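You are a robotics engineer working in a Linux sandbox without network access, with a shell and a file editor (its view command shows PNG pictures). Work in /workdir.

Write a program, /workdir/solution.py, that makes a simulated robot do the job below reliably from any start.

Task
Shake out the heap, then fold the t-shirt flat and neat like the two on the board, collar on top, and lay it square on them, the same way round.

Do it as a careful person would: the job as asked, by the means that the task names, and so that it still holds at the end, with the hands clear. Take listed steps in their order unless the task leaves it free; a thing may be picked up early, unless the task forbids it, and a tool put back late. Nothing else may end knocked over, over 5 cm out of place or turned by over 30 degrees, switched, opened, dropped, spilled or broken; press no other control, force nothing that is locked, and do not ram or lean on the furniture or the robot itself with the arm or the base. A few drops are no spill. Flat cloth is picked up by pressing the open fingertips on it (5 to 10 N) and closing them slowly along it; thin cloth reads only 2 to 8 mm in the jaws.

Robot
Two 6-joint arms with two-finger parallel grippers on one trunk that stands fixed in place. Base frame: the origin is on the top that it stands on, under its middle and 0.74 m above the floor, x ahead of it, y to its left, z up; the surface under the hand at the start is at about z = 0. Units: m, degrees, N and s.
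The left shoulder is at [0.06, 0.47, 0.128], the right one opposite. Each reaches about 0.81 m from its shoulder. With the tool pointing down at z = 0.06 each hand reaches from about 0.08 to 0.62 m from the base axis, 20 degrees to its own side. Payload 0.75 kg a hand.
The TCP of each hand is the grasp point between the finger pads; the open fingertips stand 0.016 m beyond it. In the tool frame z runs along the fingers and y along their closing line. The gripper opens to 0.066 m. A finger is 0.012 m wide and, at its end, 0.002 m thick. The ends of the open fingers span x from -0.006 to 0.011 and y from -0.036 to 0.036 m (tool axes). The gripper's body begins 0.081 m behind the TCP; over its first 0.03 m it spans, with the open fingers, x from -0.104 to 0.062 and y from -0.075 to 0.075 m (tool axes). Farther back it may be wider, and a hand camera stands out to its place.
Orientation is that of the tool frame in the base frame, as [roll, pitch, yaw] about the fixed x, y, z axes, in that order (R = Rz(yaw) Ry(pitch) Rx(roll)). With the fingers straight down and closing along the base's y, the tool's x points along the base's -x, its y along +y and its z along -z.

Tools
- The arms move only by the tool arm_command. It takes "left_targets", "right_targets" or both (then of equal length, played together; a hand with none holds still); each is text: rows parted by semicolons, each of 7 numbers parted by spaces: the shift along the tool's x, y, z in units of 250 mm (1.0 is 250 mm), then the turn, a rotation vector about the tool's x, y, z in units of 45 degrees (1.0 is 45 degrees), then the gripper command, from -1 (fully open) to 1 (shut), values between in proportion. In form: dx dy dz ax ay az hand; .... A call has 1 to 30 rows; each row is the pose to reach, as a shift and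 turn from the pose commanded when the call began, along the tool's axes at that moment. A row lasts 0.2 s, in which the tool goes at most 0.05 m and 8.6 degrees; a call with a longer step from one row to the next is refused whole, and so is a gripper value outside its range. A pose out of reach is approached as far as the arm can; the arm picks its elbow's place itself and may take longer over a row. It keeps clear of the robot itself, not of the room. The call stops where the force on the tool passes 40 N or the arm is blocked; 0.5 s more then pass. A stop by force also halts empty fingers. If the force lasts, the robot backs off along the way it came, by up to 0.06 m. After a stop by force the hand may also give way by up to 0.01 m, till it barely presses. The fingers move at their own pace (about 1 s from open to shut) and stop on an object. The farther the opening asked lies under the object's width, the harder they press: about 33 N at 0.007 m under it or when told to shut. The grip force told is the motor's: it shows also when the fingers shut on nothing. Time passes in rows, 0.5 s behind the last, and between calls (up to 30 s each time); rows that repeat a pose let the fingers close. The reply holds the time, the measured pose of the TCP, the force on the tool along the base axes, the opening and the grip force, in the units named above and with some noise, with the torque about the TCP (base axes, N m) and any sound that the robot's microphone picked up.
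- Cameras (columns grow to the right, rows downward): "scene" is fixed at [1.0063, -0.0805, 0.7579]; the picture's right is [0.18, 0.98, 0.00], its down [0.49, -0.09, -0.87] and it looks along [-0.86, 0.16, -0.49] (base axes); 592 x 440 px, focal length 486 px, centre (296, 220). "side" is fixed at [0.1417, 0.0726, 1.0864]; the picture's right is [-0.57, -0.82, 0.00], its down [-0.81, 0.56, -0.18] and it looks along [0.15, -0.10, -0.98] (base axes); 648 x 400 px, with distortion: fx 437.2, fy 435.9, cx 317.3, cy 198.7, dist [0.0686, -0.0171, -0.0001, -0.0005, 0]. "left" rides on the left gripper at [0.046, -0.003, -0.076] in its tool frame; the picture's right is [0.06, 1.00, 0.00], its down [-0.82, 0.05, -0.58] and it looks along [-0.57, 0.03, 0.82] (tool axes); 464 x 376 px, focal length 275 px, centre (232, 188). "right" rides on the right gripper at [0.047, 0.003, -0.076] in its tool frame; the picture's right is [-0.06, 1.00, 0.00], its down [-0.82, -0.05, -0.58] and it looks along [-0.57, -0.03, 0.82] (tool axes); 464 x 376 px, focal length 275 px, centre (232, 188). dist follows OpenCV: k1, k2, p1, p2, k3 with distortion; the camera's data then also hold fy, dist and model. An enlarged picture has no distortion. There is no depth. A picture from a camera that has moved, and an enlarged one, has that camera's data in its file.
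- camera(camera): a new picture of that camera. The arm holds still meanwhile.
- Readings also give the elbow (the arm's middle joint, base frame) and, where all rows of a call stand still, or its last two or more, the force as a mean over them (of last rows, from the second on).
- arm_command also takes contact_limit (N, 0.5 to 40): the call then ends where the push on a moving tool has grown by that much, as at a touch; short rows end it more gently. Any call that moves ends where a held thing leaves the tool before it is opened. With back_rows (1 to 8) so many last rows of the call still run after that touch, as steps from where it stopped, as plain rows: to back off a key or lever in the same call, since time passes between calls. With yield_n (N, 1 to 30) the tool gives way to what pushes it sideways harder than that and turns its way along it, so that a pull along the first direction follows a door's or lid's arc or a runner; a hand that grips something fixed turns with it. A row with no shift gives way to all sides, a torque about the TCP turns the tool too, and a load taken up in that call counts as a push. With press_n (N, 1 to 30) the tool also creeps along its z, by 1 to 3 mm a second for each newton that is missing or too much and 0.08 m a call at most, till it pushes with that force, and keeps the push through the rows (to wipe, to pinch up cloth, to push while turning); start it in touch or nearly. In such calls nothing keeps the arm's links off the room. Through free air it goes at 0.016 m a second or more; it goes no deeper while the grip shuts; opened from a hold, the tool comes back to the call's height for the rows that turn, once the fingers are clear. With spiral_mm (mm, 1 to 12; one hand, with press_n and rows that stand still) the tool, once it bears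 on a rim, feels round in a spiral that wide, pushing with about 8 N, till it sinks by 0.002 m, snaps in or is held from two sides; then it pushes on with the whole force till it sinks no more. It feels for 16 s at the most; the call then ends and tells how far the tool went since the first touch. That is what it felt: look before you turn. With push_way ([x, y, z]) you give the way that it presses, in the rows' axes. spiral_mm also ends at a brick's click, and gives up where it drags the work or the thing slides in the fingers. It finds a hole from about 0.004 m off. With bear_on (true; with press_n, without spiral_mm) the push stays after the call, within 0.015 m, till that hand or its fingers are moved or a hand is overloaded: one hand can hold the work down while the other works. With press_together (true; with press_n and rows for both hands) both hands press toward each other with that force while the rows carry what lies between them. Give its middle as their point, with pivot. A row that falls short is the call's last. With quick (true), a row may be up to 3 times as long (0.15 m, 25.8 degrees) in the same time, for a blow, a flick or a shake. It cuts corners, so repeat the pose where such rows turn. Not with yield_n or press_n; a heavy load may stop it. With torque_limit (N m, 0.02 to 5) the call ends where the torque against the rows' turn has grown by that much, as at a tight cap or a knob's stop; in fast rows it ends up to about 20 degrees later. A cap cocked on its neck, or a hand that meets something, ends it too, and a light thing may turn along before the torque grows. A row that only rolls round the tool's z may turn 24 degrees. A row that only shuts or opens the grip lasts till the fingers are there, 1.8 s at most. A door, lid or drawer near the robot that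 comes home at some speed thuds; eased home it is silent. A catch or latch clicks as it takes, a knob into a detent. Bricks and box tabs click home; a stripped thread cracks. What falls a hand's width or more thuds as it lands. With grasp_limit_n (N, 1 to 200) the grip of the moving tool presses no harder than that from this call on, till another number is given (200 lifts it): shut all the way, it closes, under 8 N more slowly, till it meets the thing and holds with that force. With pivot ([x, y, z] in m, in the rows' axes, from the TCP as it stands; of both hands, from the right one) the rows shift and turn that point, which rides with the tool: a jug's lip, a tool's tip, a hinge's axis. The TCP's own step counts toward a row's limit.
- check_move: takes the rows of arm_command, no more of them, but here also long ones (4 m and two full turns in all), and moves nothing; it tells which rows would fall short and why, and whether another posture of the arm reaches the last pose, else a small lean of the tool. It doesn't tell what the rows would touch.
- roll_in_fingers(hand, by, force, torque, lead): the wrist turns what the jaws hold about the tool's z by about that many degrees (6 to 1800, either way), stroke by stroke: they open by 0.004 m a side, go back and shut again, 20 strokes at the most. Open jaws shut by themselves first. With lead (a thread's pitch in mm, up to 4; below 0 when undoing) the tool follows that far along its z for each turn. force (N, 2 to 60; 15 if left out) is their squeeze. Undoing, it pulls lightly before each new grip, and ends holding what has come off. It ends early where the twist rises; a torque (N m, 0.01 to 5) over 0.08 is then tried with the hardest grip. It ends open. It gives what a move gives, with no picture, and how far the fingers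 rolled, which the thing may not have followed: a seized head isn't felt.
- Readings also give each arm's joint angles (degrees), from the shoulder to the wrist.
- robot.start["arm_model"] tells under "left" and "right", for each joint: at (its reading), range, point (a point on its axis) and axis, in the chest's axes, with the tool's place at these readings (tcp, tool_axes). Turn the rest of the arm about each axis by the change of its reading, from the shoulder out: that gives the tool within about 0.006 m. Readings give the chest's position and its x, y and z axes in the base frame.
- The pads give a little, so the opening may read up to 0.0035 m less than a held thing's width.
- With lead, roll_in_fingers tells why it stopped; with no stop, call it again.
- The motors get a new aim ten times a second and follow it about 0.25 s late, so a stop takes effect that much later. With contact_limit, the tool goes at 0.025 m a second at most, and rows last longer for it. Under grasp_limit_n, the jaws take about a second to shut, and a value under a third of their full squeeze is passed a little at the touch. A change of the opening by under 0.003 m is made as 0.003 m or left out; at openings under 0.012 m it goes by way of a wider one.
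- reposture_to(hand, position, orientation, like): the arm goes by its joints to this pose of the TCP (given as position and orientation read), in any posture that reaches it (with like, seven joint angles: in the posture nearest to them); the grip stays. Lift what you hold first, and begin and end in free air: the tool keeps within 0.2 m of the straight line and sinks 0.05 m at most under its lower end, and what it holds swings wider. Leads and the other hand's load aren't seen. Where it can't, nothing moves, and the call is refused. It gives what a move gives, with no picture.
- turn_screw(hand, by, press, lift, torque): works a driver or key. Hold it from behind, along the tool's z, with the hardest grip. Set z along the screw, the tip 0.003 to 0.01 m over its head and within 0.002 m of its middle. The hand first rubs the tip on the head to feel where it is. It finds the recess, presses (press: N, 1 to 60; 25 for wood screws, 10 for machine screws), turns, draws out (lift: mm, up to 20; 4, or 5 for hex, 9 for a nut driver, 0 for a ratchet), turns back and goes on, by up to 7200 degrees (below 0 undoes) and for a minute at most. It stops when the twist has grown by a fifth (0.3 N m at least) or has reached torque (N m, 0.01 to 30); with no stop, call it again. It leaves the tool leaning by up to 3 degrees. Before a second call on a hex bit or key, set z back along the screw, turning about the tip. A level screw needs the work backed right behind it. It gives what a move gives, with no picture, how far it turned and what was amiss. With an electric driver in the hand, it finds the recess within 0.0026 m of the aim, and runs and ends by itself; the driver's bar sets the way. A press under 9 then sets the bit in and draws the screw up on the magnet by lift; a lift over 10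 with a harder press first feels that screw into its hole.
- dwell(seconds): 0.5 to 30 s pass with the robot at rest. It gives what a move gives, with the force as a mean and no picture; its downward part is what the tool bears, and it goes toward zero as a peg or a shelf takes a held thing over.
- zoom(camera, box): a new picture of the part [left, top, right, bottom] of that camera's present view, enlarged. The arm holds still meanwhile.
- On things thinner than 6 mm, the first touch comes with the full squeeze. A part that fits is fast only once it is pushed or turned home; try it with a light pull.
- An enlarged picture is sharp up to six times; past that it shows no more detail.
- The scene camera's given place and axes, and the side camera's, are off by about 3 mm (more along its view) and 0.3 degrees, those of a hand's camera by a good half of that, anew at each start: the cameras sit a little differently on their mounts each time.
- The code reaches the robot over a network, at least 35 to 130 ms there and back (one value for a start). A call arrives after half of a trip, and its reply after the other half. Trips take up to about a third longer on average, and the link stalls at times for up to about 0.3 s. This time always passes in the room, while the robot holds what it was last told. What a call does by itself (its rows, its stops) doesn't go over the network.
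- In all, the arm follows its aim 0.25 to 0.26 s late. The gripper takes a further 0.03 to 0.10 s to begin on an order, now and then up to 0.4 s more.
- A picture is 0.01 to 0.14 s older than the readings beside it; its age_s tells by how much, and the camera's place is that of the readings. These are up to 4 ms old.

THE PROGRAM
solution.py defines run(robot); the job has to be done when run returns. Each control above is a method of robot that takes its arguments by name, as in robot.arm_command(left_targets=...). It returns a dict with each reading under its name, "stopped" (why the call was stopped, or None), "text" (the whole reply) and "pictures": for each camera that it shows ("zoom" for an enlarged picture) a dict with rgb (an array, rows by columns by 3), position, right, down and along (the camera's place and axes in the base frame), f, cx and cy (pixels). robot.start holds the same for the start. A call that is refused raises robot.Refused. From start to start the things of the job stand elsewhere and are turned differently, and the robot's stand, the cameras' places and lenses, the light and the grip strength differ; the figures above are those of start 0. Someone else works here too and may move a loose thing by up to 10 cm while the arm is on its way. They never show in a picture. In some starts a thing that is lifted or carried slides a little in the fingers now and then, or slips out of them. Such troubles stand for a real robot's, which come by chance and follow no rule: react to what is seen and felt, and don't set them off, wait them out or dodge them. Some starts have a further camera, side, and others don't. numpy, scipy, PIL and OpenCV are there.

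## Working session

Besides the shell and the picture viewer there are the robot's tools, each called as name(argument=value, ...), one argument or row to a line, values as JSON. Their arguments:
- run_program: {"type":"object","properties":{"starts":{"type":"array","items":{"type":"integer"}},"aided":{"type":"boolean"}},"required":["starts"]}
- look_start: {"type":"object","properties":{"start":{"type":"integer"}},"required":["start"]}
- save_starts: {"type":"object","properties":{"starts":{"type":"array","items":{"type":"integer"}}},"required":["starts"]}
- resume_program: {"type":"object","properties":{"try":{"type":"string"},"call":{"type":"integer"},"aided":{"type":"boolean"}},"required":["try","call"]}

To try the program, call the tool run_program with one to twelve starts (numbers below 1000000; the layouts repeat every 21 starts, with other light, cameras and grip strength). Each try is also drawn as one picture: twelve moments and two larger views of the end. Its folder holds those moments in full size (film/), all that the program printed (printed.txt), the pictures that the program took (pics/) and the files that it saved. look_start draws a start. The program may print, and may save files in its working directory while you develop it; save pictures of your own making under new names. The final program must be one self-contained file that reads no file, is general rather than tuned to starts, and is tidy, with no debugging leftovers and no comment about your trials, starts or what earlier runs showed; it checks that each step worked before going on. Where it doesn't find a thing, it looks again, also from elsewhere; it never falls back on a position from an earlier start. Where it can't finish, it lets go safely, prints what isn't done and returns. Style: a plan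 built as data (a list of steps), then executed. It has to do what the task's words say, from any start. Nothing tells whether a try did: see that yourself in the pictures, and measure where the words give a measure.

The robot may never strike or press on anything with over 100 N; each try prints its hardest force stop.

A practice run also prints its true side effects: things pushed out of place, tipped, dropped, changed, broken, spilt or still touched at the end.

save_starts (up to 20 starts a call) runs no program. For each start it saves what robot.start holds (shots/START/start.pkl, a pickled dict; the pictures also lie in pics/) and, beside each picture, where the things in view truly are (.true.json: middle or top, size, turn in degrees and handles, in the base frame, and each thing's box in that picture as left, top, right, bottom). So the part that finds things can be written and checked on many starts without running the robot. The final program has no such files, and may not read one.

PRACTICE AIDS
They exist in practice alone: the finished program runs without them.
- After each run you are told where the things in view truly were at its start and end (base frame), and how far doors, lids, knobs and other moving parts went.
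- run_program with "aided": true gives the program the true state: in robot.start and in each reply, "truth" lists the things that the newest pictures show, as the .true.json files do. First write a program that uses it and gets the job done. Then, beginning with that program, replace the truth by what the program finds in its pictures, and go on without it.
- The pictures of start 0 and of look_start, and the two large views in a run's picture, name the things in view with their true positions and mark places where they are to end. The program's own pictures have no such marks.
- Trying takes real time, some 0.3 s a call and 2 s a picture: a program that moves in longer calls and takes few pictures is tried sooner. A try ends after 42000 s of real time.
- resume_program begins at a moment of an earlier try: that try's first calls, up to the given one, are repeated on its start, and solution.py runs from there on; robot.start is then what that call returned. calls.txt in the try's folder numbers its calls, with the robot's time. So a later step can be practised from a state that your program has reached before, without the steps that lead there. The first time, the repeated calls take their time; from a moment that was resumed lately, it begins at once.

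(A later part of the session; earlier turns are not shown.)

```bash
cd /workdir; cat src/a_base.py src/b_arms.py
```

```text
"""Shake out a heaped T-shirt, fold it and lay it on the pile of folded ones.

Lengths are in metres and angles in degrees, in the robot's base frame. A place on the shirt
is given as (s, t) from its middle: t runs toward the collar, s to the right of that, seen from above.
"""
import contextlib
import functools
import itertools

import cv2
import numpy as np
from scipy import ndimage, optimize
from scipy.spatial.transform import Rotation

# The robot.
HANDS = ('left', 'right')
SHOULDER = {'left': np.array([0.06, 0.47, 0.128]), 'right': np.array([0.06, -0.47, 0.128])}
UPPER_ARM, FOREARM, HAND, FINGERTIP = 0.3058, 0.3, 0.2, 0.016
JAWS, EMPTY_JAWS, FULL_JAWS, ROW_TIME = 0.066, 0.0004, 0.03, 0.2
CLUTTER = 0.095  # nothing on the table stands higher
MAST = [((0, 0, 0), (0, 0, 0.05), 0.05), ((0, 0, 0.08), (-0.16, 0, 0.58), 0.032), ((-0.135, -0.04, 0.67), (-0.135, 0, 0.67), 0.075)]
HAND_BALLS = np.array([(0, -0.018, -0.01, 0.012), (0, 0.018, -0.01, 0.012), (0, -0.035, -0.056, 0.02), (0, 0.035, -0.056, 0.02),
                       (0, -0.05, -0.115, 0.028), (0, 0.05, -0.115, 0.028), (-0.077, 0, -0.115, 0.03), (0.04, 0, -0.11, 0.024),
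                       (0, 0, -0.165, 0.04), (0, 0, -0.216, 0.035)])

# The shirt: half of its body, one sleeve, and the folded ones on the pile.
SIDE, HEM, COLLAR = 0.168, -0.24, 0.22
PRINT_HEIGHT, PRINT_AREA = 0.088, 0.0037  # from the line of letters on its front to the foot of the number
BODY = np.array([(0, HEM), (SIDE, HEM), (SIDE, 0.185), (0.054, COLLAR), (0, 0.2)])
SLEEVE = np.array([(SIDE, 0.06), (0.212, 0.035), (0.265, 0.135), (SIDE, 0.185)])
FOLDED, PILE_TOP, THICKNESS = np.array([0.215, 0.244]), 0.05, 0.025
BOARD, BOARD_TOP = np.array([0.24, 0.29]), 0.009
INSET, PINCH = 0.02, 0.036  # an edge is pinched this far inside, from this opening
DEEP_PINCH, FOUR_LAYERS = 0.055, 0.0047  # the doubled shirt is pinched from this opening, and keeps the jaws that far apart
MIDWAY, FOOT = (HEM + COLLAR) / 2, 0.033  # the t of its middle and of the foot of the number
SIDE_FOLD, FOOT_OF_PILE = 0.099, -0.117  # the line by which it is lifted onto the pile, and where its cross fold belongs there
FOLD_GRIPS = np.array([0.022, 0.19])  # a side fold is held that far from the cross fold, at the most
SIDE_GRIPS = np.array([(0.154, -0.226), (0.15, 0.168)])  # by the hem and by the shoulder
HEM_HOLD, SIDE_HOLD = 0.297, 0.378  # hands that far apart keep the hem or a side taut

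# The map of the table: rows run along x, columns along y.
CELL, ORIGIN, CELLS = 0.0025, np.array([-0.58, -0.52]), 480
GRID = ORIGIN + CELL * np.stack(np.mgrid[:CELLS, :CELLS], -1)


class Trouble(Exception):
    """A step did not work as planned."""


class Miss(Trouble):
    """A step did not get hold of the shirt, and can simply be begun again."""


class Slip(Trouble):
    """The cloth has left a hand."""


def require(condition, complaint):
    if not condition:
        raise Trouble(complaint)


def unit(v):
    return np.asarray(v, float) / (np.linalg.norm(v, axis=-1, keepdims=True) + 1e-12)


def heading(angle):
    return np.stack([np.cos(np.radians(angle)), np.sin(np.radians(angle))], -1)


def bearing(v):
    v = np.asarray(v)
    return np.degrees(np.arctan2(v[..., 1], v[..., 0]))


def wrap(angle, period=360):
    return (angle + period / 2) % period - period / 2


def distance(a, b):
    return np.linalg.norm(np.asarray(a) - b, axis=-1)


def raised(xy, z):
    xy = np.asarray(xy, float)
    return np.concatenate([xy, np.zeros_like(xy[..., :1]) + np.asarray(z)[..., None]], -1)


def from_segment(points, a, b):
    a, along = np.asarray(a, float), np.subtract(b, a)
    share = np.clip((points - a) @ along / (along @ along + 1e-12), 0, 1)
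    return distance(points, a + share[..., None] * along)


def lookup(field, xy):
    cell = np.clip(np.rint((np.asarray(xy)[..., :2] - ORIGIN) / CELL).astype(int), 0, CELLS - 1)
    return field[cell[..., 0], cell[..., 1]]


def painted(polygon):
    cells = np.rint((np.asarray(polygon)[:, ::-1] - ORIGIN[::-1]) / CELL * 16).astype(np.int32)
    return cv2.fillPoly(np.zeros((CELLS, CELLS), np.uint8), [cells], 1, shift=4) > 0


def depth_in(mask):
    """Distance from the mask's border: positive inside, negative outside."""
    inside, outside = (cv2.distanceTransform(m.astype(np.uint8), cv2.DIST_L2, 5) for m in (mask, ~mask))
    return np.clip(np.where(mask, inside - 0.5, 0.5 - outside) * CELL, -9, 9)


def grown(mask, by):
    return depth_in(mask) > -by


def largest(mask, weight=None):
    labels, count = ndimage.label(mask)
    if not count:
        return mask
    return labels == 1 + np.argmax(ndimage.sum(mask if weight is None else weight, labels, range(1, count + 1)))


def hull(mask):
    return painted(cv2.convexHull(GRID[mask].astype(np.float32))[:, 0]) if mask.any() else mask


def area(mask):
    return mask.sum() * CELL ** 2


class Frame:
    """Places (s, t) on the table: t runs from the origin in the direction of the angle, s to the right of it."""

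    def __init__(self, origin, angle):
        self.origin, self.angle = np.array(origin, float), angle
        self.axes = heading(np.array([angle - 90, angle]))

    def place(self, local):
        return self.origin + np.asarray(local) @ self.axes

    def local(self, place):
        return (np.asarray(place) - self.origin) @ self.axes.T


BAY = Frame((0.015, 0.18), -5)  # beside the mast, where both hands reach the pile


def lattice(half_s, half_t, step):
    s, t = (np.linspace(-half, half, 2 * int(round(half / step)) + 1) for half in (half_s, half_t))
    return np.stack(np.meshgrid(s, t), -1).reshape(-1, 2)


def corners(frame, size):
    return frame.place(np.array([(-1, -1), (1, -1), (1, 1), (-1, 1)]) * size / 2)


def best_frame(rate, middle, angles, reach, step):
    """The best of the frames near a place, and its rating. rate is given a map from local places to rows of places."""
    origins, best = middle + lattice(reach, reach, step), (-np.inf, None)
    for angle in angles:
        ratings = rate(lambda local: origins[:, None] + Frame((0, 0), angle).place(np.reshape(local, (-1, 2))))
        if ratings.max() > best[0]:
            best = ratings.max(), Frame(origins[ratings.argmax()], angle)
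    return best[1], best[0]


# Poses. A pose is the place of the fingertips, three angles and the opening of the jaws. The tilt leans
# the fingers away from their shoulder, the lean sideways, and the roll turns the hand about them.
Z, TILT, LEAN, ROLL, OPENING = range(2, 7)


def pose(place, tilt=0, lean=0, roll=0, opening=0):
    return np.array([*place, tilt, lean, roll, opening], float)


def changed(old, xy=None, z=None, tilt=None, lean=None, roll=None, opening=None):
    new = old.copy()
    for part, value in zip((np.s_[:2], Z, TILT, LEAN, ROLL, OPENING), (xy, z, tilt, lean, roll, opening)):
        if value is not None:
            new[..., part] = value
    return new


def other(hand):
    return HANDS[hand == 'left']


def azimuth(hand, place):
    return bearing(np.asarray(place)[..., :2] - SHOULDER[hand][:2])


def tool_axes(hand, poses):
    angles = np.column_stack([azimuth(hand, poses), 180 - poses[:, TILT], poses[:, LEAN]])
    roll = Rotation.from_euler('z', poses[:, ROLL, None], degrees=True)
    return (Rotation.from_euler('ZYX', angles, degrees=True) * roll).as_matrix()


def poses_from(hand, tip, axes, opening):
    """The poses with the fingertips at one place and the given stack of tool axes."""
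    own = Rotation.from_euler('z', -azimuth(hand, tip), degrees=True) * Rotation.from_matrix(axes)
    return np.array([pose(tip, wrap(180 - a), b, c, opening) for a, b, c in own.as_euler('YXZ', degrees=True)])


def skeleton(hand, poses):
    """Tool axes, wrist and elbow for each pose, and whether the joints allow it."""
    axes = tool_axes(hand, poses)
    wrist = poses[:, :3] - (HAND + FINGERTIP) * axes[:, :, 2]
    arm = wrist - SHOULDER[hand]
    span = np.linalg.norm(arm, axis=1)
    out = np.linalg.norm(arm[:, :2], axis=1)
    upper = np.arctan2(out, arm[:, 2]) - np.arccos(np.clip((UPPER_ARM ** 2 + span ** 2 - FOREARM ** 2) / (2 * UPPER_ARM * span), -1, 1))
    elbow = SHOULDER[hand] + UPPER_ARM * raised(unit(arm[:, :2]) * np.sin(upper)[:, None], np.cos(upper))
    forearm, hinge = unit(wrist - elbow), unit(np.cross((0, 0, 1), arm))
    along, under, aside = ((way * axes[:, :, 2]).sum(1) for way in (forearm, np.cross(hinge, forearm), hinge))
    bend, twist = np.degrees([np.arccos(along.clip(-1, 1)), abs(np.arctan2(aside, under))])
    ahead = (arm[:, :2] * heading(azimuth(hand, poses))).sum(1)
    allowed = (span < 0.598) & (ahead > 0.08) & (abs(np.degrees(upper) + 5) < 82) & (bend > 9) & (bend < 121)
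    return axes, wrist, elbow, allowed & (twist < 70) & (abs(poses[:, ROLL]) + twist < 165)


def balls(hand, poses):
    """The hand and its arm as balls: their centres for each pose, and their radii."""
    axes, wrist, elbow, _ = skeleton(hand, poses)
    centres = poses[:, None, :3] + np.einsum('nij,kj->nki', axes, HAND_BALLS[:, :3])
    links = [a + (b - a) * share for a, b in ((wrist, elbow), (elbow, SHOULDER[hand])) for share in np.arange(1, 7) / 6]
    return np.concatenate([centres, np.stack(links, 1)], 1), np.r_[HAND_BALLS[:, 3], [0.033] * len(links)]


def clearance(hand, poses, room):
    """The gap that each pose leaves to the robot and to the room: maps of the distance from things, with their heights."""
    centres, radii = balls(hand, poses)
    gaps = [from_segment(centres, a, b) - radii - radius for a, b, radius in MAST]
    centres, radii = centres[:, :len(HAND_BALLS)], HAND_BALLS[:, 3]
    for shoulder in SHOULDER.values():
        gaps.append(from_segment(centres, shoulder * [1, 1, -1], shoulder) - radii - 0.075)
        gaps.append(np.maximum(distance(centres[..., :2], shoulder[:2]) - 0.115, centres[..., 2] - 0.035) - radii)
    gaps += [np.maximum(lookup(field, centres), centres[..., 2] - height) - radii for field, height in room]
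    gaps.append((centres[..., 2] - radii)[:, 2:])
    _, wrist, _, allowed = skeleton(hand, poses)
    span = distance(wrist, SHOULDER[hand])[:, None]
    return np.where(allowed, np.concatenate([*gaps, 0.592 - span, span - 0.222], 1).min(1), -1)


def gap_between(poses):
    """The gap between the two arms, for each pair of their poses."""
    (a, radii), (b, _) = (balls(hand, poses[hand]) for hand in HANDS)
    squares = (a * a).sum(2)[:, :, None] + (b * b).sum(2)[:, None] - 2 * a @ b.transpose(0, 2, 1)
    return (np.sqrt(abs(squares)) - radii[:, None] - radii).min((1, 2))


def leg(poses, speed=0.25, swing=False, rows=1):
    """A stretch of a move: a pose for each moving hand, reached on a line or by a swing round its shoulder."""
    return dict(poses=poses, speed=speed, swing=swing, rows=rows)


SHARES = np.linspace(0, 1, 21)
SHIFTS = np.array([pose((0, 0, 0), tilt, lean) for tilt in range(-56, 81, 8) for lean in range(-36, 37, 12)])


def between(hand, start, end, swing):
    """Poses from start to end that bend round the mast. In a wide swing the arm draws in first, to pass the other arm."""
    poses = changed(start + (end - start) * SHARES[:, None], opening=end[OPENING])
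    centre, angles = SHOULDER[hand][:2], azimuth(hand, [start, end])
    if swing and np.ptp(angles) > 15:
        first, last = distance([start[:2], end[:2]], centre)
        radii = np.interp(SHARES, (0, 0.35, 0.65, 1), (first, min(first, 0.32), min(last, 0.32), last))
        poses[:, :2] = centre + heading(np.interp(SHARES, (0.2, 0.8), angles)) * radii[:, None]
    aside = poses[:, :2] - np.column_stack([np.interp(poses[:, Z], (0.08, 0.58), (0, MAST[1][1][0])), 0 * SHARES])
    gaps = distance(aside, 0)
    poses[:, :2] += unit(aside) * np.maximum(min(gaps[0], gaps[-1], 0.14) - gaps, 0)[:, None]
    return poses


def eased(hand, poses, rivals, room, margin):
    """The poses, tilted and leant as little and as smoothly as it takes to keep in reach and clear of the other arm's."""
    def gaps(own, others):
        return np.minimum(clearance(hand, own, room), gap_between({hand: own, other(hand): others}) - 0.008)

    plain = gaps(poses, rivals)
    short, possible = distance(poses[0, :3], poses[-1, :3]) < 0.05, clearance(hand, poses[-1:], [])[0] > margin - 0.014
    ends_well = possible and (short or plain[-1] > -0.01)
    if ends_well and (short or plain.min() >= min(plain[0], plain[-1], margin) - 0.002):
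        return poses
    trials = poses[1:, None] + SHIFTS
    trials[abs(trials[..., LEAN]) < 6, LEAN] = 0
    lack = np.clip(margin + 0.003 - gaps(trials.reshape(-1, 7), np.repeat(rivals[1:], len(SHIFTS), 0)), 0, 0.06)
    costs = 2000 * lack.reshape(len(trials), -1) + distance(SHIFTS, 0) / 50
    if ends_well:
        trials[-1], costs[-1] = poses[-1], 1000 * distance(SHIFTS, 0)
    changes = (distance(SHIFTS[:, None], SHIFTS) / 12) ** 2
    totals, onward = [changes[distance(SHIFTS, 0).argmin()] + costs[0]], 0
    for cost in costs[1:]:
        totals.append((totals[-1] + changes).min(1) + cost)
    for i in reversed(range(len(costs))):
        best = np.argmin(totals[i] + onward)
        poses[i + 1], onward = trials[i, best], changes[best]
    return poses


def path(start, legs, room, margin):
    """The poses of each hand, row by row, from the start poses on, and the number of the leg that each row belongs to."""
    rows, numbers = {hand: start[hand][None] for hand in HANDS}, [0]
    for number, stretch in enumerate(legs):
        fine = {hand: between(hand, rows[hand][-1], stretch['poses'].get(hand, rows[hand][-1]), stretch['swing']) for hand in HANDS}
        step, turn = min(stretch['speed'] * ROW_TIME, 0.14), np.clip(stretch['speed'] * 50, 7.5, 22)
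        effort = 1e-6
        for hand in stretch['poses']:
            poses = fine[hand] = eased(hand, fine[hand], fine[other(hand)], room, margin)
            turns = Rotation.from_matrix(tool_axes(hand, poses))
            effort = np.maximum(effort, distance(poses[1:, :3], poses[:-1, :3]) / step)
            effort = np.maximum(effort, np.degrees((turns[1:] * turns[:-1].inv()).magnitude()) / turn)
        effort = np.r_[0, effort.cumsum()]
        count = max(stretch['rows'], int(np.ceil(effort[-1] - 0.02)))
        marks = np.arange(1, count + 1) / count * effort[-1]
        for hand in HANDS:
            rows[hand] = np.vstack([rows[hand], np.column_stack([np.interp(marks, effort, part) for part in fine[hand].T])])
        numbers += [number] * count
    return rows, numbers


class Arms:
    """Moves the hands along legs and keeps track of what they were told and where they are."""

    def __init__(self, robot):
        self.robot, self.reading, self.room = robot, robot.start, []
        self.aim = {hand: self.measured(hand) for hand in HANDS}
        for hand in HANDS:
            self.aim[hand][OPENING] = JAWS if self.aim[hand][OPENING] > 0.02 else 0

    def measured(self, hand):
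        axes = Rotation.from_euler('xyz', self.reading[hand + '_orientation'], degrees=True).as_matrix()
        tip = self.reading[hand + '_position'] + FINGERTIP * axes[:, 2]
        return poses_from(hand, tip, axes[None], self.reading[hand + '_opening'])[0]

    def holds(self, hand):
        return self.aim[hand][OPENING] == 0 and EMPTY_JAWS < self.reading[hand + '_opening'] < FULL_JAWS

    def move(self, *legs, strictly=False, **options):
        """Play the legs. Unless their poses are strictly meant, go on with a wider berth where an arm falls short."""
        for margin in [-np.inf] if strictly or 'press_n' in options else [0.012, 0.03, 0.045]:
            rows, numbers = path(self.aim, legs, self.room, margin)
            rows = {hand: rows[hand] for hand in HANDS if any(hand in stretch['poses'] for stretch in legs)}
            done = self.play(rows, options)
            if done == len(numbers) - 1:
                return
            off = sum(distance(poses[done:, :3], self.aim[hand][:3]) for hand, poses in rows.items())
            legs = legs[numbers[min(done + off.argmin() + 1, len(numbers) - 1)]:]
        raise Trouble('a move fell short')

    def play(self, rows, options):
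        """Send the rows in as few calls as may be. Tells how many were surely reached."""
        turns = [Rotation.from_matrix(tool_axes(hand, poses)) for hand, poses in rows.items()]
        first, total = 0, len(turns[0]) - 1
        while first < total:
            last = min(first + 30, total)
            while any((turn[first:last + 1] * turn[first].inv()).magnitude().max() > 2.9 for turn in turns):
                last -= 1
            if not self.send({hand: poses[first:last + 1] for hand, poses in rows.items()}, options):
                break
            first = last
        return first

    def send(self, rows, options):
        targets, quick = {}, False
        for hand, poses in rows.items():
            axes = tool_axes(hand, poses)
            shifts = (poses[:, :3] - FINGERTIP * axes[:, :, 2] - poses[0, :3] + FINGERTIP * axes[0, :, 2]) @ axes[0]
            turns = Rotation.from_matrix(axes[0].T @ axes)
            quick |= distance(shifts[1:], shifts[:-1]).max() > 0.0495 or (turns[1:] * turns[:-1].inv()).magnitude().max() > 0.148
            table = np.column_stack([shifts / 0.25, turns.as_rotvec() * 4 / np.pi, 1 - 2 * poses[:, OPENING] / JAWS])[1:]
            if 'push_way' in options:
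                options = dict(options, push_way=(options['push_way'] @ axes[0]).round(4).tolist())
            targets[hand + '_targets'] = '; '.join(' '.join(f'{value:.5f}' for value in row) for row in table)
        try:
            self.reading = self.robot.arm_command(**targets, **options, **({'quick': True} if quick else {}))
        except self.robot.Refused as refusal:
            raise Trouble(f'a move was refused: {refusal}')
        stopped, pressed = self.reading['stopped'], 'press_n' in options
        lag = max(distance(self.measured(hand)[:3], poses[-1, :3]) for hand, poses in rows.items())
        short = lag > (0.02 if 'out of reach' in self.reading['text'] else 0.08) and not pressed
        for hand, poses in rows.items():
            self.aim[hand] = poses[-1].copy()
            if stopped or short or pressed:
                self.aim[hand][:OPENING] = self.measured(hand)[:OPENING]
            if stopped or short:
                self.aim[hand][OPENING] = poses[np.argmin(distance(poses[:, :3], self.aim[hand][:3])), OPENING]
        require(not stopped, f'a move was stopped: {stopped}')
        return not short
```

```bash
cd /workdir; cat src/c_eyes.py src/d_shape.py
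```

```text
def project(picture, points):
    offset = points - np.asarray(picture['position'])
    depth = np.maximum(offset @ picture['along'], 1e-3)
    x, y = offset @ picture['right'] / depth, offset @ picture['down'] / depth
    if picture.get('dist') is not None:
        k1, k2, p1, p2, k3 = picture['dist']
        r = np.minimum(x * x + y * y, 1.5)
        scale = 1 + k1 * r + k2 * r ** 2 + k3 * r ** 3
        x, y = x * scale + 2 * p1 * x * y + p2 * (r + 2 * x * x), y * scale + p1 * (r + 2 * y * y) + 2 * p2 * x * y
    return picture['f'] * x + picture['cx'], picture.get('fy', picture['f']) * y + picture['cy']


class Sight:
    """A picture laid out on the map at some height, with its light and tint measured against the table's."""

    def __init__(self, picture, height, robot_balls):
        self.eye, self.height = np.asarray(picture['position']), height
        rows, columns = picture['rgb'].shape[:2]
        screen = np.zeros((rows, columns), np.uint8)
        for centre, radius in robot_balls:
            depth = (centre - self.eye) @ picture['along']
            if depth > 0.02:
                cv2.circle(screen, [int(w) for w in project(picture, centre)], int(picture['f'] * (radius + 0.03) / depth), 1, -1)
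        u, v = (np.clip(w - 0.5, -1, 4000).astype(np.float32) for w in project(picture, raised(GRID, height)))
        self.seen = (u > 1) & (u < columns - 2) & (v > 1) & (v < rows - 2)
        image = cv2.remap(picture['rgb'].astype(np.float32), u, v, cv2.INTER_LINEAR, borderMode=cv2.BORDER_REPLICATE)
        image = cv2.GaussianBlur(image, (0, 0), 0.8) + 4
        near = image[self.seen & (distance(GRID, 0) < 0.4)]
        white = np.median(near[near.min(1) >= np.percentile(near.min(1), 60)], 0) if len(near) else np.full(3, 150)
        shade = np.log(image / white)
        self.light = shade.mean(2)
        self.tint = shade - self.light[..., None]
        self.strength = np.linalg.norm(self.tint, axis=2)
        dull = (self.light < -0.45) & (self.strength < 0.35)
        self.clear = self.seen & ~grown(dull & (cv2.remap(screen, u, v, cv2.INTER_NEAREST) > 0), 0.006)

    def coloured(self, tint):
        share = self.tint @ tint / (tint @ tint)
        off = np.linalg.norm(self.tint - share[..., None] * tint, axis=2)
        return self.seen & (share > 0.38) & (off < 0.45 * share * np.linalg.norm(tint)) & (self.light > -2.2)

    def align(self, first, tint, table):
        """No camera sits quite where it is said to: shift the map till its cloth lies on that of the first camera."""
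        def mismatch(shift):
            return ((np.roll(own, shift, (0, 1)) ^ wanted) & overlap).sum() + np.dot(shift, shift) / 2

        own, wanted, overlap = self.coloured(tint), first.coloured(tint), depth_in(self.clear & first.clear & table) > 0.016
        best = min(itertools.product(range(-6, 7), repeat=2), key=mismatch)
        fields = self.seen, self.clear, self.light, self.tint, self.strength
        self.seen, self.clear, self.light, self.tint, self.strength = (np.roll(field, best, (0, 1)) for field in fields)

    def behind(self, pile, margin):
        """The part of the map that the pile hides, with a margin round it."""
        rays = np.vstack([raised(corners(pile, FOLDED + 2 * margin), z) for z in (0.01, PILE_TOP + 2 * THICKNESS)]) - self.eye
        places = self.eye[:2] + rays[:, :2] * ((self.height - self.eye[2]) / rays[:, 2:])
        return painted(cv2.convexHull(places.astype(np.float32))[:, 0])

    def bare_table(self):
        """The smooth grey surface round the robot's foot."""
        plain = self.seen & (self.strength < 0.075) & (abs(self.light + 0.08) < 0.4)
        for field, blur, limit in ((self.light, 0.9, 0.011), (self.tint[..., 0] - self.tint[..., 2], 2.0, 0.006)):
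            plain &= np.hypot(*np.gradient(cv2.GaussianBlur(field, (0, 0), blur))) < limit
        labels, _ = ndimage.label(depth_in(~grown(~grown(plain, 0.003), 0.003)) > 0.014)
        return grown(np.isin(labels, labels[distance(GRID, 0) < 0.22]) & (labels > 0), 0.021)


def closed(mask, by):
    """The mask with its narrow gaps and small holes filled."""
    labels, _ = ndimage.label(depth_in(grown(mask, by)) <= by)
    return mask | (labels == 0) | (np.bincount(labels.ravel()) * CELL ** 2 < 0.006)[labels]


def blobs(mask, least):
    labels, count = ndimage.label(mask)
    return [labels == i for i in 1 + np.flatnonzero(np.bincount(labels.ravel())[1:] * CELL ** 2 > least)]


def outline(mask):
    contours, _ = cv2.findContours(mask.astype(np.uint8), cv2.RETR_EXTERNAL, cv2.CHAIN_APPROX_NONE)
    return ORIGIN + CELL * max(contours, key=len)[:, 0, ::-1]


class View:
    """The shirt as it lies: where there is cloth, where its print shows, and where there is surely none."""

    def __init__(self, cloth, marks, known, room, height):
        self.cloth, self.marks, self.bare, self.room, self.height = cloth, marks, known & (room > 0) & ~cloth, room, height
        self.middle, self.depth = GRID[cloth].mean(0), depth_in(cloth)


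def fused(sights, masks, gap=0):
    """The first camera has its say wherever it has a clear view; the next fills in. Hidden strips are bridged."""
    mask, known = np.zeros((2, CELLS, CELLS), bool)
    for sight, own in zip(sights, masks):
        mask |= own & ~known
        known |= sight.clear
    return closed(mask | (closed(mask, 0.06) & ~known), gap) if gap else mask


class Eyes:
    """Keeps the map of the table and finds the shirt on it."""

    def __init__(self, robot, arms):
        self.robot, self.arms, self.pile = robot, arms, None
        self.cameras = [name for name in ('side', 'scene') if name in robot.start['pictures']]

    def sight(self, camera, height=0.005):
        body = [(centre, radius) for a, b, radius in MAST for centre in np.linspace(a, b, 14)]
        for hand in HANDS:
            centres, radii = balls(hand, self.arms.measured(hand)[None])
            body += zip(centres[0], radii)
        return Sight(self.robot.camera(camera=camera)['pictures'][camera], height, body)

    def survey(self, extra=()):
        """Learn the free table, the cloth's tint and which cloth is the heap."""
        sights = [self.sight(camera) for camera in (*extra, *self.cameras)]
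        table = largest(fused(sights, [sight.bare_table() for sight in sights], 0.012) | (distance(GRID, 0) < 0.1))
        require(area(table) > 0.1, 'the table is not seen')
        self.top = hull(table)
        inner = depth_in(self.top) > 0.03
        vivid = np.vstack([sight.tint[inner & sight.seen & (sight.light > -1.6) & (sight.strength > 0.4)] for sight in sights])
        require(len(vivid) * CELL ** 2 > 0.003, 'no cloth is seen')
        self.tint = np.median(vivid, 0)
        cloth = fused(sights, [sight.coloured(self.tint) for sight in sights])
        things = [blob for blob in blobs(closed(cloth, 0.008), 0.004) if area(blob & inner) > 0.004]
        require(things, 'no heap is seen')
        heap = min(things, key=lambda blob: distance(GRID[blob].mean(0), SHOULDER['right'][:2]))
        self.elsewhere = grown(np.any([np.zeros_like(heap), *blobs(cloth & ~heap, 0.001)], 0), 0.015)
        table = closed(table | (grown(heap, 0.05) & self.top), 0.012) & (distance(GRID, 0) > MAST[0][2])
        self.room, self.sweep = depth_in(table), depth_in(table | ~inner)
        self.arms.room = [(self.sweep, CLUTTER)]

    def note_pile(self, pile):
        self.pile = pile
        free = (self.arms.room[0][0] > 0) | (distance(GRID, pile.origin) < 0.27)
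        self.arms.room = [(depth_in(free), CLUTTER), (depth_in(~painted(corners(pile, FOLDED))), PILE_TOP - 0.01)]

    def has_moved(self, view):
        """Whether the table now shows where the view has cloth."""
        try:
            return area(self.look(view.height).bare & (view.depth > 0.012)) > 0.0015
        except Trouble:
            return False

    def look(self, height=0.005, extra=()):
        sights = [self.sight(camera, height) for camera in (*extra, *self.cameras)]
        for sight in sights if self.pile else ():
            sight.seen &= ~sight.behind(self.pile, 0.012)
            sight.clear &= sight.seen
        for sight in sights[1:]:
            sight.align(sights[0], self.tint, self.room > 0)
        known = np.any([sight.clear for sight in sights], 0)
        cloth = fused(sights, [sight.coloured(self.tint) & ~self.elsewhere for sight in sights], 0.008)
        cloth = largest(cloth, cloth & self.top)
        require(area(cloth) > 0.004, 'the shirt is not seen')
        white = fused(sights, [sight.clear & (sight.light > -0.45) & (sight.strength < 0.2) for sight in sights])
        return View(cloth, white & (depth_in(cloth & (self.room > 0.012)) > 0.008), known, self.room, height)


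def inside(polygon, points):
    """How deep the points lie in a polygon and its mirror image."""
    contour = polygon.astype(np.float32)
    return np.array([cv2.pointPolygonTest(contour, (abs(float(s)), float(t)), True) for s, t in points])


SAMPLES = lattice(0.31, 0.29, 0.0125)
IN_BODY = inside(np.vstack([BODY, (-0.1, 0.2), (-0.1, HEM)]), SAMPLES)
IN_SLEEVE = inside(SLEEVE, SAMPLES) > 0
SLEEVE_SWING = (distance(np.column_stack([abs(SAMPLES[:, 0]), SAMPLES[:, 1]]), (0.15, 0.125)) < 0.135) & (abs(SAMPLES[:, 0]) > 0.135)
WEIGHTS = np.select([IN_BODY > 0, IN_SLEEVE, SLEEVE_SWING, IN_BODY > -0.06], [1, 0.6, 0, -1])


class Tip:
    """A corner of the cloth: where to pinch it, the way into the cloth, how far it stands out, and its two straight edges.
    Only the hem has square corners with two long edges."""

    def __init__(self, grip, inward, boldness=0.0, edges=((0, 0), (0, 0))):
        self.grip, self.inward, self.boldness, self.ways = grip, inward, boldness, unit(edges)
        self.skew, self.leg = abs(self.ways[0] @ self.ways[1]), distance(edges, 0).min()
        self.is_square = self.skew < 0.27 and self.leg > 0.06
        self.is_hem = self.is_square and self.leg > 0.135


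def span_hem(view, a, b):
    """Whether two corners are about square and joined by a straight edge as long as the hem."""
    depths = lookup(view.depth, np.linspace(a.grip, b.grip, 12)[1:-1])
    straight = depths.min() > 0.006 and depths.max() < 0.045
    return straight and max(a.skew, b.skew) < 0.42 and min(a.leg, b.leg) > 0.075 and 0.225 < distance(a.grip, b.grip) < 0.33


def straight_start(line):
    """The longest straight stretch at the start of a line."""
    for end in range(8, len(line)):
        if from_segment(line[:end], line[0], line[end]).max() > 0.011:
            return line[end - 1] - line[0]
    return line[-1] - line[0]


def tips(view):
    """The corners of the outline that can be pinched on the free table, the boldest first."""
    edge = outline(depth_in(view.depth > 0.004) > -0.004)[::2]
    cloth = GRID[::2, ::2][view.cloth[::2, ::2]]
    apart = distance(edge[:, None], cloth)
    boldness = sum(0.5 - (apart < radius).sum(1) * (2 * CELL) ** 2 / (np.pi * radius ** 2) for radius in (0.04, 0.08))
    places, found = [], []
    for i in np.argsort(-boldness):
        if boldness[i] > 0.12 and all(distance(edge[i], place) > 0.07 for place in places):
            places.append(edge[i])
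            inward = unit(cloth[apart[i] < 0.05].mean(0) - edge[i])
            grips = edge[i] + np.outer(INSET + np.arange(0, 0.031, 0.005), inward)
            edges = [straight_start(np.roll(edge, -i, 0)), straight_start(np.roll(edge, -i - 1, 0)[::-1])]
            found += [Tip(grip, inward, boldness[i], edges) for grip in grips[lookup(view.room, grips) > 0.012][:1]]
    return found


class Shirt(Frame):
    """The shirt's pattern laid over a view, and how well it fits. It is sought near a frame, if one is given.
    The part that would lie in the unseen region is known to be gathered or folded in."""

    def __init__(self, view, near, unseen):
        evidence = cv2.GaussianBlur((view.cloth * 1.0 - view.bare) * ~unseen, (0, 0), 2)
        used = WEIGHTS != 0

        def rate(place):
            return lookup(evidence, place(SAMPLES[used])) @ WEIGHTS[used] / (WEIGHTS[used] > 0).sum()

        def fitted(frame):
            frame, _ = best_frame(rate, frame.origin, frame.angle + np.arange(-15, 16, 3), 0.048, 0.012)
            return best_frame(rate, frame.origin, frame.angle + np.arange(-3, 3.1, 1), 0.009, 0.003)

        def merit(fit):
            frame, rating = fit
            return rating + (np.clip(3 * frame.local(self.marks.mean(0))[1], -0.15, 0.15) if self.face_up else 0)

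        self.marks = GRID[view.marks]
        self.face_up = area(view.marks) > 0.0005
        first = fitted(near or best_frame(rate, view.middle, range(0, 360, 10), 0.06, 0.02)[0])
        turned = fitted(Frame(first[0].place((0, HEM + COLLAR)), first[0].angle + 180))
        frame, _ = first if merit(first) + 0.15 * (near is not None) >= merit(turned) else turned
        super().__init__(frame.origin, frame.angle)
        places = self.place(SAMPLES)
        cloth, bare = lookup(view.cloth, places), lookup(view.bare, places)
        counted = ~lookup(unseen, places)
        body = (IN_BODY > 0) & counted
        self.shown = body.sum() / (IN_BODY > 0).sum() + 0.3 * (near is not None)
        self.lacking = (bare & body).sum() / body.sum()
        self.covered = (cloth & body).sum() / body.sum()
        self.stray = (cloth & (lookup(view.room, places) > 0) & counted & (IN_BODY < -0.015) & ~SLEEVE_SWING).sum() / body.sum()
        rim = abs(view.depth - INSET + 0.004) < 0.002
        self.rim, self.cramped = self.local(GRID[rim]), np.maximum(0.05 - view.room[rim], 0)

    def is_open(self):
        return self.shown > 0.82 and self.lacking < 0.2 and self.covered > 0.7 and self.stray < 0.03

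    def side_grips(self, side, inboard):
        """Where to pinch the hem and, that much nearer the neck than usual, the shoulder on one side."""
        hem, shoulder = (SIDE_GRIPS + [(0, 0), (-inboard, 0.3 * inboard)]) * (side, 1)
        outward = 0.7 * self.rim @ unit((side, -1))
        grips = self.rim[[np.argmin(distance(self.rim, hem) - outward), np.argmin(distance(self.rim, shoulder) + 1.5 * self.cramped)]]
        require((distance(grips, [hem, shoulder]) < (0.09, 0.07)).all(), 'the edge of the shirt is not there')
        return self.place(grips)


def borders(view, frame, axis, lines):
    """Where the cloth begins and ends along one axis of the frame, on lines at those places on the other axis."""
    along = np.arange(-0.3, 0.3, 0.001)
    covered = lookup(view.cloth, frame.origin + along[:, None, None] * frame.axes[axis] + np.outer(lines, frame.axes[1 - axis]))
    return np.array([along[covered.argmax(0)], along[::-1][covered[::-1].argmax(0)]])


def lettering(marks, about):
    """The frame of the print, which is turned by about that angle: along its line of letters, and over the number below."""
    def line(angle):
        ts = marks @ heading(angle)
        return ts[ts >= np.median(ts)]

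    angle = min(about + np.arange(-40, 40.1, 0.5), key=lambda angle: line(angle).std())
    s, t = Frame((0, 0), angle).local(marks).T
    level = np.percentile(line(angle), (2, 98)).mean()
    number = s[t <= max(level - 0.02, t.min())]
    return Frame(Frame((0, 0), angle).place((np.percentile(number, (2, 98)).mean(), level)), angle)
```

```bash
cd /workdir; cat src/e_hands.py
```

```text
TRAIL, RUN_UP = 0.48, 0.27  # it takes that far to trail the shirt, and to lay the doubled shirt down
PARK = {'left': pose((0.31, 0.52, 0.28), opening=JAWS), 'right': pose((0.27, -0.48, 0.28), opening=JAWS)}
OVERLOOK = pose((0.16, -0.3, 0.4), tilt=20, roll=-90, opening=JAWS)  # the right hand's camera looks down on the middle of the table


def stop(places, speed=0.25, turn=0, point=(0, 0)):
    """A place for each hand on a route. The jaws turn by turn, and the fingers point that many degrees aside."""
    return dict(places=places, speed=speed, turn=turn, point=np.asarray(point))


def line_turn(before, after):
    """How far the line between the hands turns."""
    return wrap(bearing(np.subtract(after['left'][:2], after['right'][:2])) - bearing(np.subtract(before['left'][:2], before['right'][:2])))


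def abreast(frame, width, t, z):
    """Places for the two hands side by side in a frame, each at its own t and z if two are given."""
    return dict(zip(HANDS, raised(frame.place(np.column_stack([(-width / 2, width / 2), np.broadcast_to(t, 2)])), z)))


def lengthwise(frame, s, ts, z):
    """Places for the two hands one behind the other in a frame, each at its own t."""
    return {hand: raised(frame.place((s, t)), z) for hand, t in zip(HANDS, ts)}


def standing(hand, place, ways, leans, opening):
    """Poses at a place for jaws that close along each of the ways, with the fingers pointing that many degrees to its left."""
    closing = raised(heading(ways), 0)
    fingers = Rotation.from_rotvec(closing * np.asarray(leans)[:, None], degrees=True).apply((0, 0, -1))
    return poses_from(hand, place, np.stack([np.cross(closing, fingers), closing, fingers], -1), opening)


class Hands:
    """Pinches, carries and lets go of cloth, in poses that keep clear of the robot and the room."""

    def __init__(self, arms, eyes):
        self.arms, self.eyes = arms, eyes

    def holding(self):
        return [hand for hand in HANDS if self.arms.holds(hand)]

    def check(self, hands):
        if not all(self.arms.holds(hand) for hand in hands):
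            raise Slip('the cloth slipped out')

    def cheapest(self, options):
        """Of each hand's poses with their costs, the cheapest with room to spare, and the cost."""
        short = {}
        for hand, (poses, costs) in options.items():
            gap = clearance(hand, poses, self.arms.room)
            costs = costs + 60 * np.maximum(0.025 - gap, 0) + 1000 * (gap < 0)
            best = np.argsort(costs)[:24]
            short[hand] = poses[best], costs[best]
        picks = np.array(list(itertools.product(*(range(len(costs)) for _, costs in short.values()))))
        poses = {hand: short[hand][0][picks[:, i]] for i, hand in enumerate(short)}
        total = sum(short[hand][1][picks[:, i]] for i, hand in enumerate(short))
        if len(short) == 2:
            gap = gap_between(poses)
            total = total + 60 * np.maximum(0.04 - gap, 0) + 1000 * (gap < 0.012)
        if total.min() >= 1000:
            raise Trouble('there is no room for the hands')
        return {hand: poses[hand][total.argmin()] for hand in poses}, total.min()

    def pinches(self, targets, ends=None, turn=0, leeway=90, surface=0.0, kept=(), flips=(0, 180), opening=PINCH):
        """Poses that pinch at each hand's (place, way of closing) and can go on, turning, to its end; and their cost."""
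        options = {hand: (self.arms.aim[hand][None], np.zeros(1)) for hand in kept}
        for hand, (place, way) in targets.items():
            twist, lean, flip = np.array(list(itertools.product(range(-leeway, leeway + 1, 15), range(-45, 46, 9), flips))).T
            poses = standing(hand, raised(place[:2], surface + 0.004), bearing(way) + twist + flip, lean, opening)
            later = poses[:, ROLL] - turn + (wrap(azimuth(hand, ends[hand]) - azimuth(hand, place)) if ends else 0)
            options[hand] = poses, abs(twist) / 35 + abs(lean) / 25 + (poses[:, ROLL] / 130) ** 2 + (later / 130) ** 4
        poses, cost = self.cheapest(options)
        return {hand: poses[hand] for hand in targets}, cost

    def pinch(self, poses, view):
        """Press the open fingertips on the cloth and shut them, once it is sure that the cloth still lies as in the view."""
        high, low = ({hand: changed(p, z=p[Z] + height) for hand, p in poses.items()} for height in (0.15, 0.035))
        self.arms.move(*self.release(poses), leg(high, 0.7, swing=True), leg(low, 0.4))
        if view and not self.holding() and self.eyes.has_moved(view):
            raise Miss('the shirt was moved')
        down = {hand: changed(p, xy=2 * p[:2] - self.arms.measured(hand)[:2], z=p[Z] + 0.006) for hand, p in poses.items()}
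        shut = {hand: changed(p, opening=0) for hand, p in down.items()}
        with contextlib.suppress(Trouble):
            self.arms.move(leg(down, 0.1), leg(down, 0.1, rows=4), leg(shut, 0.1), press_n=7)
        if set(poses) - set(self.holding()):
            raise Miss('a pinch caught no cloth')

    def route(self, stops, start=None):
        """Legs through the stops, and their cost. The jaws of two hands turn with the line between them."""
        last, legs, total = dict(start or self.arms.aim), [], 0
        twisted = dict.fromkeys(HANDS, 0)
        for places, speed, turn, point in (s.values() for s in stops):
            shares, twists = (0, 0.5, 1) if point.any() else (0,), (0, -20, 20, -45, 45, -80, 80, -120, 120)
            tilt, share, twist = np.array(list(itertools.product(range(-48, 121, 3), shares, twists))).T
            options, rolls = {}, {}
            for hand, place in places.items():
                lean, forward = Frame((0, 0), azimuth(hand, place)).local(point)
                rolls[hand] = last[hand][ROLL] - twisted[hand] + wrap(azimuth(hand, place) - azimuth(hand, last[hand])) - turn
                poses = changed(np.tile(pose(place), (len(tilt), 1)), tilt=tilt, lean=lean * share, roll=rolls[hand] + twist)
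                costs = abs(twist) / 30 + abs(tilt - last[hand][TILT]) / 90 + abs(lean) * (1 - share) / 35
                options[hand] = poses, costs + abs(tilt - forward - max(200 * place[Z] - 40, 0)) / 35
            poses, cost = self.cheapest(options)
            twisted.update({hand: poses[hand][ROLL] - rolls[hand] for hand in poses})
            legs.append(leg(poses, speed))
            last.update(poses)
            total += cost
        return legs, total

    def carry(self, stops, exact=False):
        """Carry the cloth through the stops. To end exactly, halt short of the last and make up for how far the arms are off."""
        legs, _ = self.route(stops)
        if exact:
            before, last = [self.arms.aim, *(stretch['poses'] for stretch in legs)][-2:]
            legs[-1] = dict(legs[-1], poses={hand: p + (before[hand] - p) * 0.03 / distance(before[hand][:3], p[:3]) for hand, p in last.items()})
            self.arms.move(*legs)
            taut = unit(self.arms.aim['left'][:3] - self.arms.aim['right'][:3]) * (len(last) == 2)
            for hand, p in last.items():
                off = self.arms.aim[hand][:3] - self.arms.measured(hand)[:3]
                p[:3] += off - (off @ taut) * taut
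            legs = [leg(last, 0.1)]
        self.arms.move(*legs)
        self.check(stops[0]['places'])

    def hoist(self, places):
        """Lift the cloth, let it hang from the places, and shake it."""
        now = {hand: self.arms.aim[hand][:3] for hand in places}
        turn = line_turn(now, places) if len(places) == 2 else 0
        clear = {hand: raised(p[:2], max(p[Z], 0.16)) for hand, p in now.items()}
        half = {hand: (clear[hand] + places[hand]) / 2 for hand in places}
        for hand, place in half.items():
            place[:2] += heading(azimuth(hand, place)) * max(0.23 - distance(place[:2], SHOULDER[hand][:2]), 0)
        legs, _ = self.route([stop(clear, 0.35), stop(half, 0.5, turn / 2), stop(places, 0.5, turn / 2)])
        up = legs[-1]['poses']
        down = {hand: changed(p, z=p[Z] - 0.12) for hand, p in up.items()}
        self.arms.move(*legs, *[leg(down, 0.7), leg(up, 0.7)] * 2)
        self.check(places)

    def release(self, hands):
        """Legs that open the jaws and rise out of the cloth."""
        here = {hand: changed(self.arms.aim[hand], opening=max(self.arms.aim[hand][OPENING], PINCH)) for hand in hands}
        legs = [leg(here)] if any(self.arms.aim[hand][OPENING] == 0 for hand in hands) else []
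        if any(p[Z] < 0.15 for p in here.values()):
            back = {hand: p - pose(0.035 * tool_axes(hand, p[None])[0, :, 2] - (0, 0, 0.005)) for hand, p in here.items()}
            legs += [leg(back, 0.2), leg({hand: changed(p, z=max(p[Z], 0.17)) for hand, p in back.items()}, 0.6)]
        return legs

    def park(self, hands=HANDS):
        """Let go and get out of the cameras' way."""
        if any(distance(self.arms.aim[hand][:3], PARK[hand][:3]) > 0.01 for hand in hands):
            self.arms.move(*self.release(hands), leg({hand: PARK[hand] for hand in hands}, 0.7, swing=True))


class Sites:
    """Finds the places on the table that leave the most room for each piece of work."""

    def __init__(self, eyes):
        self.room, self.sweep = eyes.room, eyes.sweep
        self.off_robot = 4 * np.min([distance(GRID, 0) - MAST[0][2], *(distance(GRID, foot[:2]) - 0.08 for foot in SHOULDER.values())], 0)
        self.access = {hand: self.access_map(hand) for hand in HANDS}
        self.reach = {hand: 0.75 - distance(GRID, SHOULDER[hand][:2]) for hand in HANDS}
        self.middle = GRID.reshape(-1, 2)[np.min([self.room, *self.access.values()], 0).argmax()]

    def access_map(self, hand):
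        """How deep each place lies in the part of the table where the hand can pinch."""
        places = raised(GRID[3::6, 3::6].reshape(-1, 2), 0.005)
        good = np.zeros(len(places), bool)
        for tilt, roll in ((0, 0), (0, 90), (20, 0), (40, 0)):
            good |= clearance(hand, np.hstack([places, np.tile((tilt, 0, roll, 0), (len(places), 1))]), []) > 0
        return np.minimum(2 * depth_in(np.kron(good.reshape(CELLS // 6, -1), np.ones((6, 6))) > 0), self.room - 0.015)

    def roomiest(self, needs, angles, reach):
        """The frame that best meets needs of (map, local places, least depth), and the margin that is left."""
        def rate(place):
            margins = [lookup(field, place(points)).min(1) - least for field, points, least in needs]
            return -0.01 * np.log(np.exp(np.divide(margins, -0.01).clip(-50, 50)).sum(0))

        frame, _ = best_frame(rate, self.middle, angles, reach, 0.025)
        return best_frame(rate, frame.origin, frame.angle + np.arange(-6, 7, 3), 0.02, 0.005)

    @functools.cache
    def lane(self, hand):
        """Where one hand can trail the shirt along the table. It ends at the origin, and t runs to the tail."""
        tail = lattice(0.06, 0.09, 0.045) + (0, TRAIL - 0.02)
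        return self.roomiest([(self.room, np.vstack([tail, lattice(0.05, 0.1, 0.05) + (0, 0.18)]), 0), (self.room, (0, 0), 0.03),
                              (self.access[hand], (0, 0), 0), (self.reach[hand], (0, TRAIL), 0.02),
                              (self.access[other(hand)], tail, 0)], range(-70, 1, 10) if hand == 'left' else range(40, 111, 10), 0.4)[0]

    def drawing_needs(self, width, run):
        """What it takes for both hands, that far apart, to draw the shirt that far to the origin."""
        needs = [(self.off_robot, lattice(width / 2, 0.1, 0.02) + (0, 0.1), 0), (self.sweep, lattice(0.16, 0.15, 0.05) + (0, 0.2), -0.025)]
        for hand, s in zip(HANDS, (-width / 2, width / 2)):
            needs += [(self.access[hand], (s, 0), 0), (self.room, (s, 0), 0), (self.reach[hand], (s, run), 0.02),
                      (-3 * self.reach[hand], lattice(0.01, 0.15, 0.05) + (s, 0.2), -3 * 0.58)]
        return needs

    @functools.cache
    def landing(self, width):
        """Where both hands can draw the shirt out. They end on either side of the origin, and t runs to the tail."""
        corner = (0.24 if width < 0.33 else 0.15, 0.28)
        needs = [(self.sweep, np.add(corner, [(0, 0), (0, 0.12)]), 0.01), (self.room, (-0.154, 0.31), 0.005), (self.sweep, (0.15, 0.3), 0.05),
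                 (self.access['right'], corner, 0), (self.access['left'], [corner, (-0.15, 0.28)], 0)]
        return self.roomiest(needs + self.drawing_needs(width, 0.36), range(5, 46, 10), 0.25)[0]

    def runway(self):
        """Where the shirt can be drawn out by its hem, to be taken by its middle or by its right side next."""
        hem, shoulder = SIDE_GRIPS - (0, SIDE_GRIPS[0, 1])
        needs = [(self.sweep, lattice(SIDE, 0.04, 0.04) + (0, 0.4), -0.02), (self.access['left'], [hem, (-0.145, 0.21)], 0.01),
                 (self.access['right'], shoulder, 0.01), (self.sweep, shoulder, 0.055)]
        return self.roomiest(needs + self.drawing_needs(HEM_HOLD, 0.36), range(-15, 46, 10), 0.25)[0]

    def berth(self):
        """Where the shirt can lie flat, its hem toward the left arm, so that both its sides can be pinched."""
        body = lattice(0.16, 0.22, 0.04) + (0, MIDWAY)
        needs = [(self.off_robot, body, 0), (self.sweep, np.vstack([body, (0.25, 0.12)]), -0.015), (2 * self.room, 0.9 * body, 0.03)]
        needs += [(self.access[hand], [(s, MIDWAY), end], 0.02) for hand, s, end in zip(HANDS, (-0.14, 0.14), SIDE_GRIPS)]
        return self.roomiest(needs, range(-75, -34, 10), 0.15)[0]

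    def pocket(self):
        """Where the doubled shirt can be laid, clear of the bay. The origin is the middle of its fold."""
        off_bay = depth_in(~painted(corners(BAY, BOARD)))
        piece = np.vstack([lattice(SIDE, 0.1, 0.04) + (0, 0.1), (0.26, 0.15)])
        needs = [(off_bay, piece, 0.015), (self.off_robot, piece, 0), (self.sweep, np.vstack([piece, lattice(0.12, 0.01, 0.04) + (0, RUN_UP)]), -0.01),
                 (self.room, [(-0.09, 0), (-0.09, 0.16), (-0.04, FOLDED[1])], 0), (self.reach['left'], (-0.145, RUN_UP), 0.08),
                 (-self.reach['left'], (-0.145, 0), -0.52), (self.access['right'], (0.145, 0), 0)]
        needs += [(self.access[hand], (SIDE_FOLD, t), 0.02) for hand, t in zip(HANDS, FOLD_GRIPS)]
        return self.roomiest(needs, range(-50, -9, 10), 0.25)[0]
```

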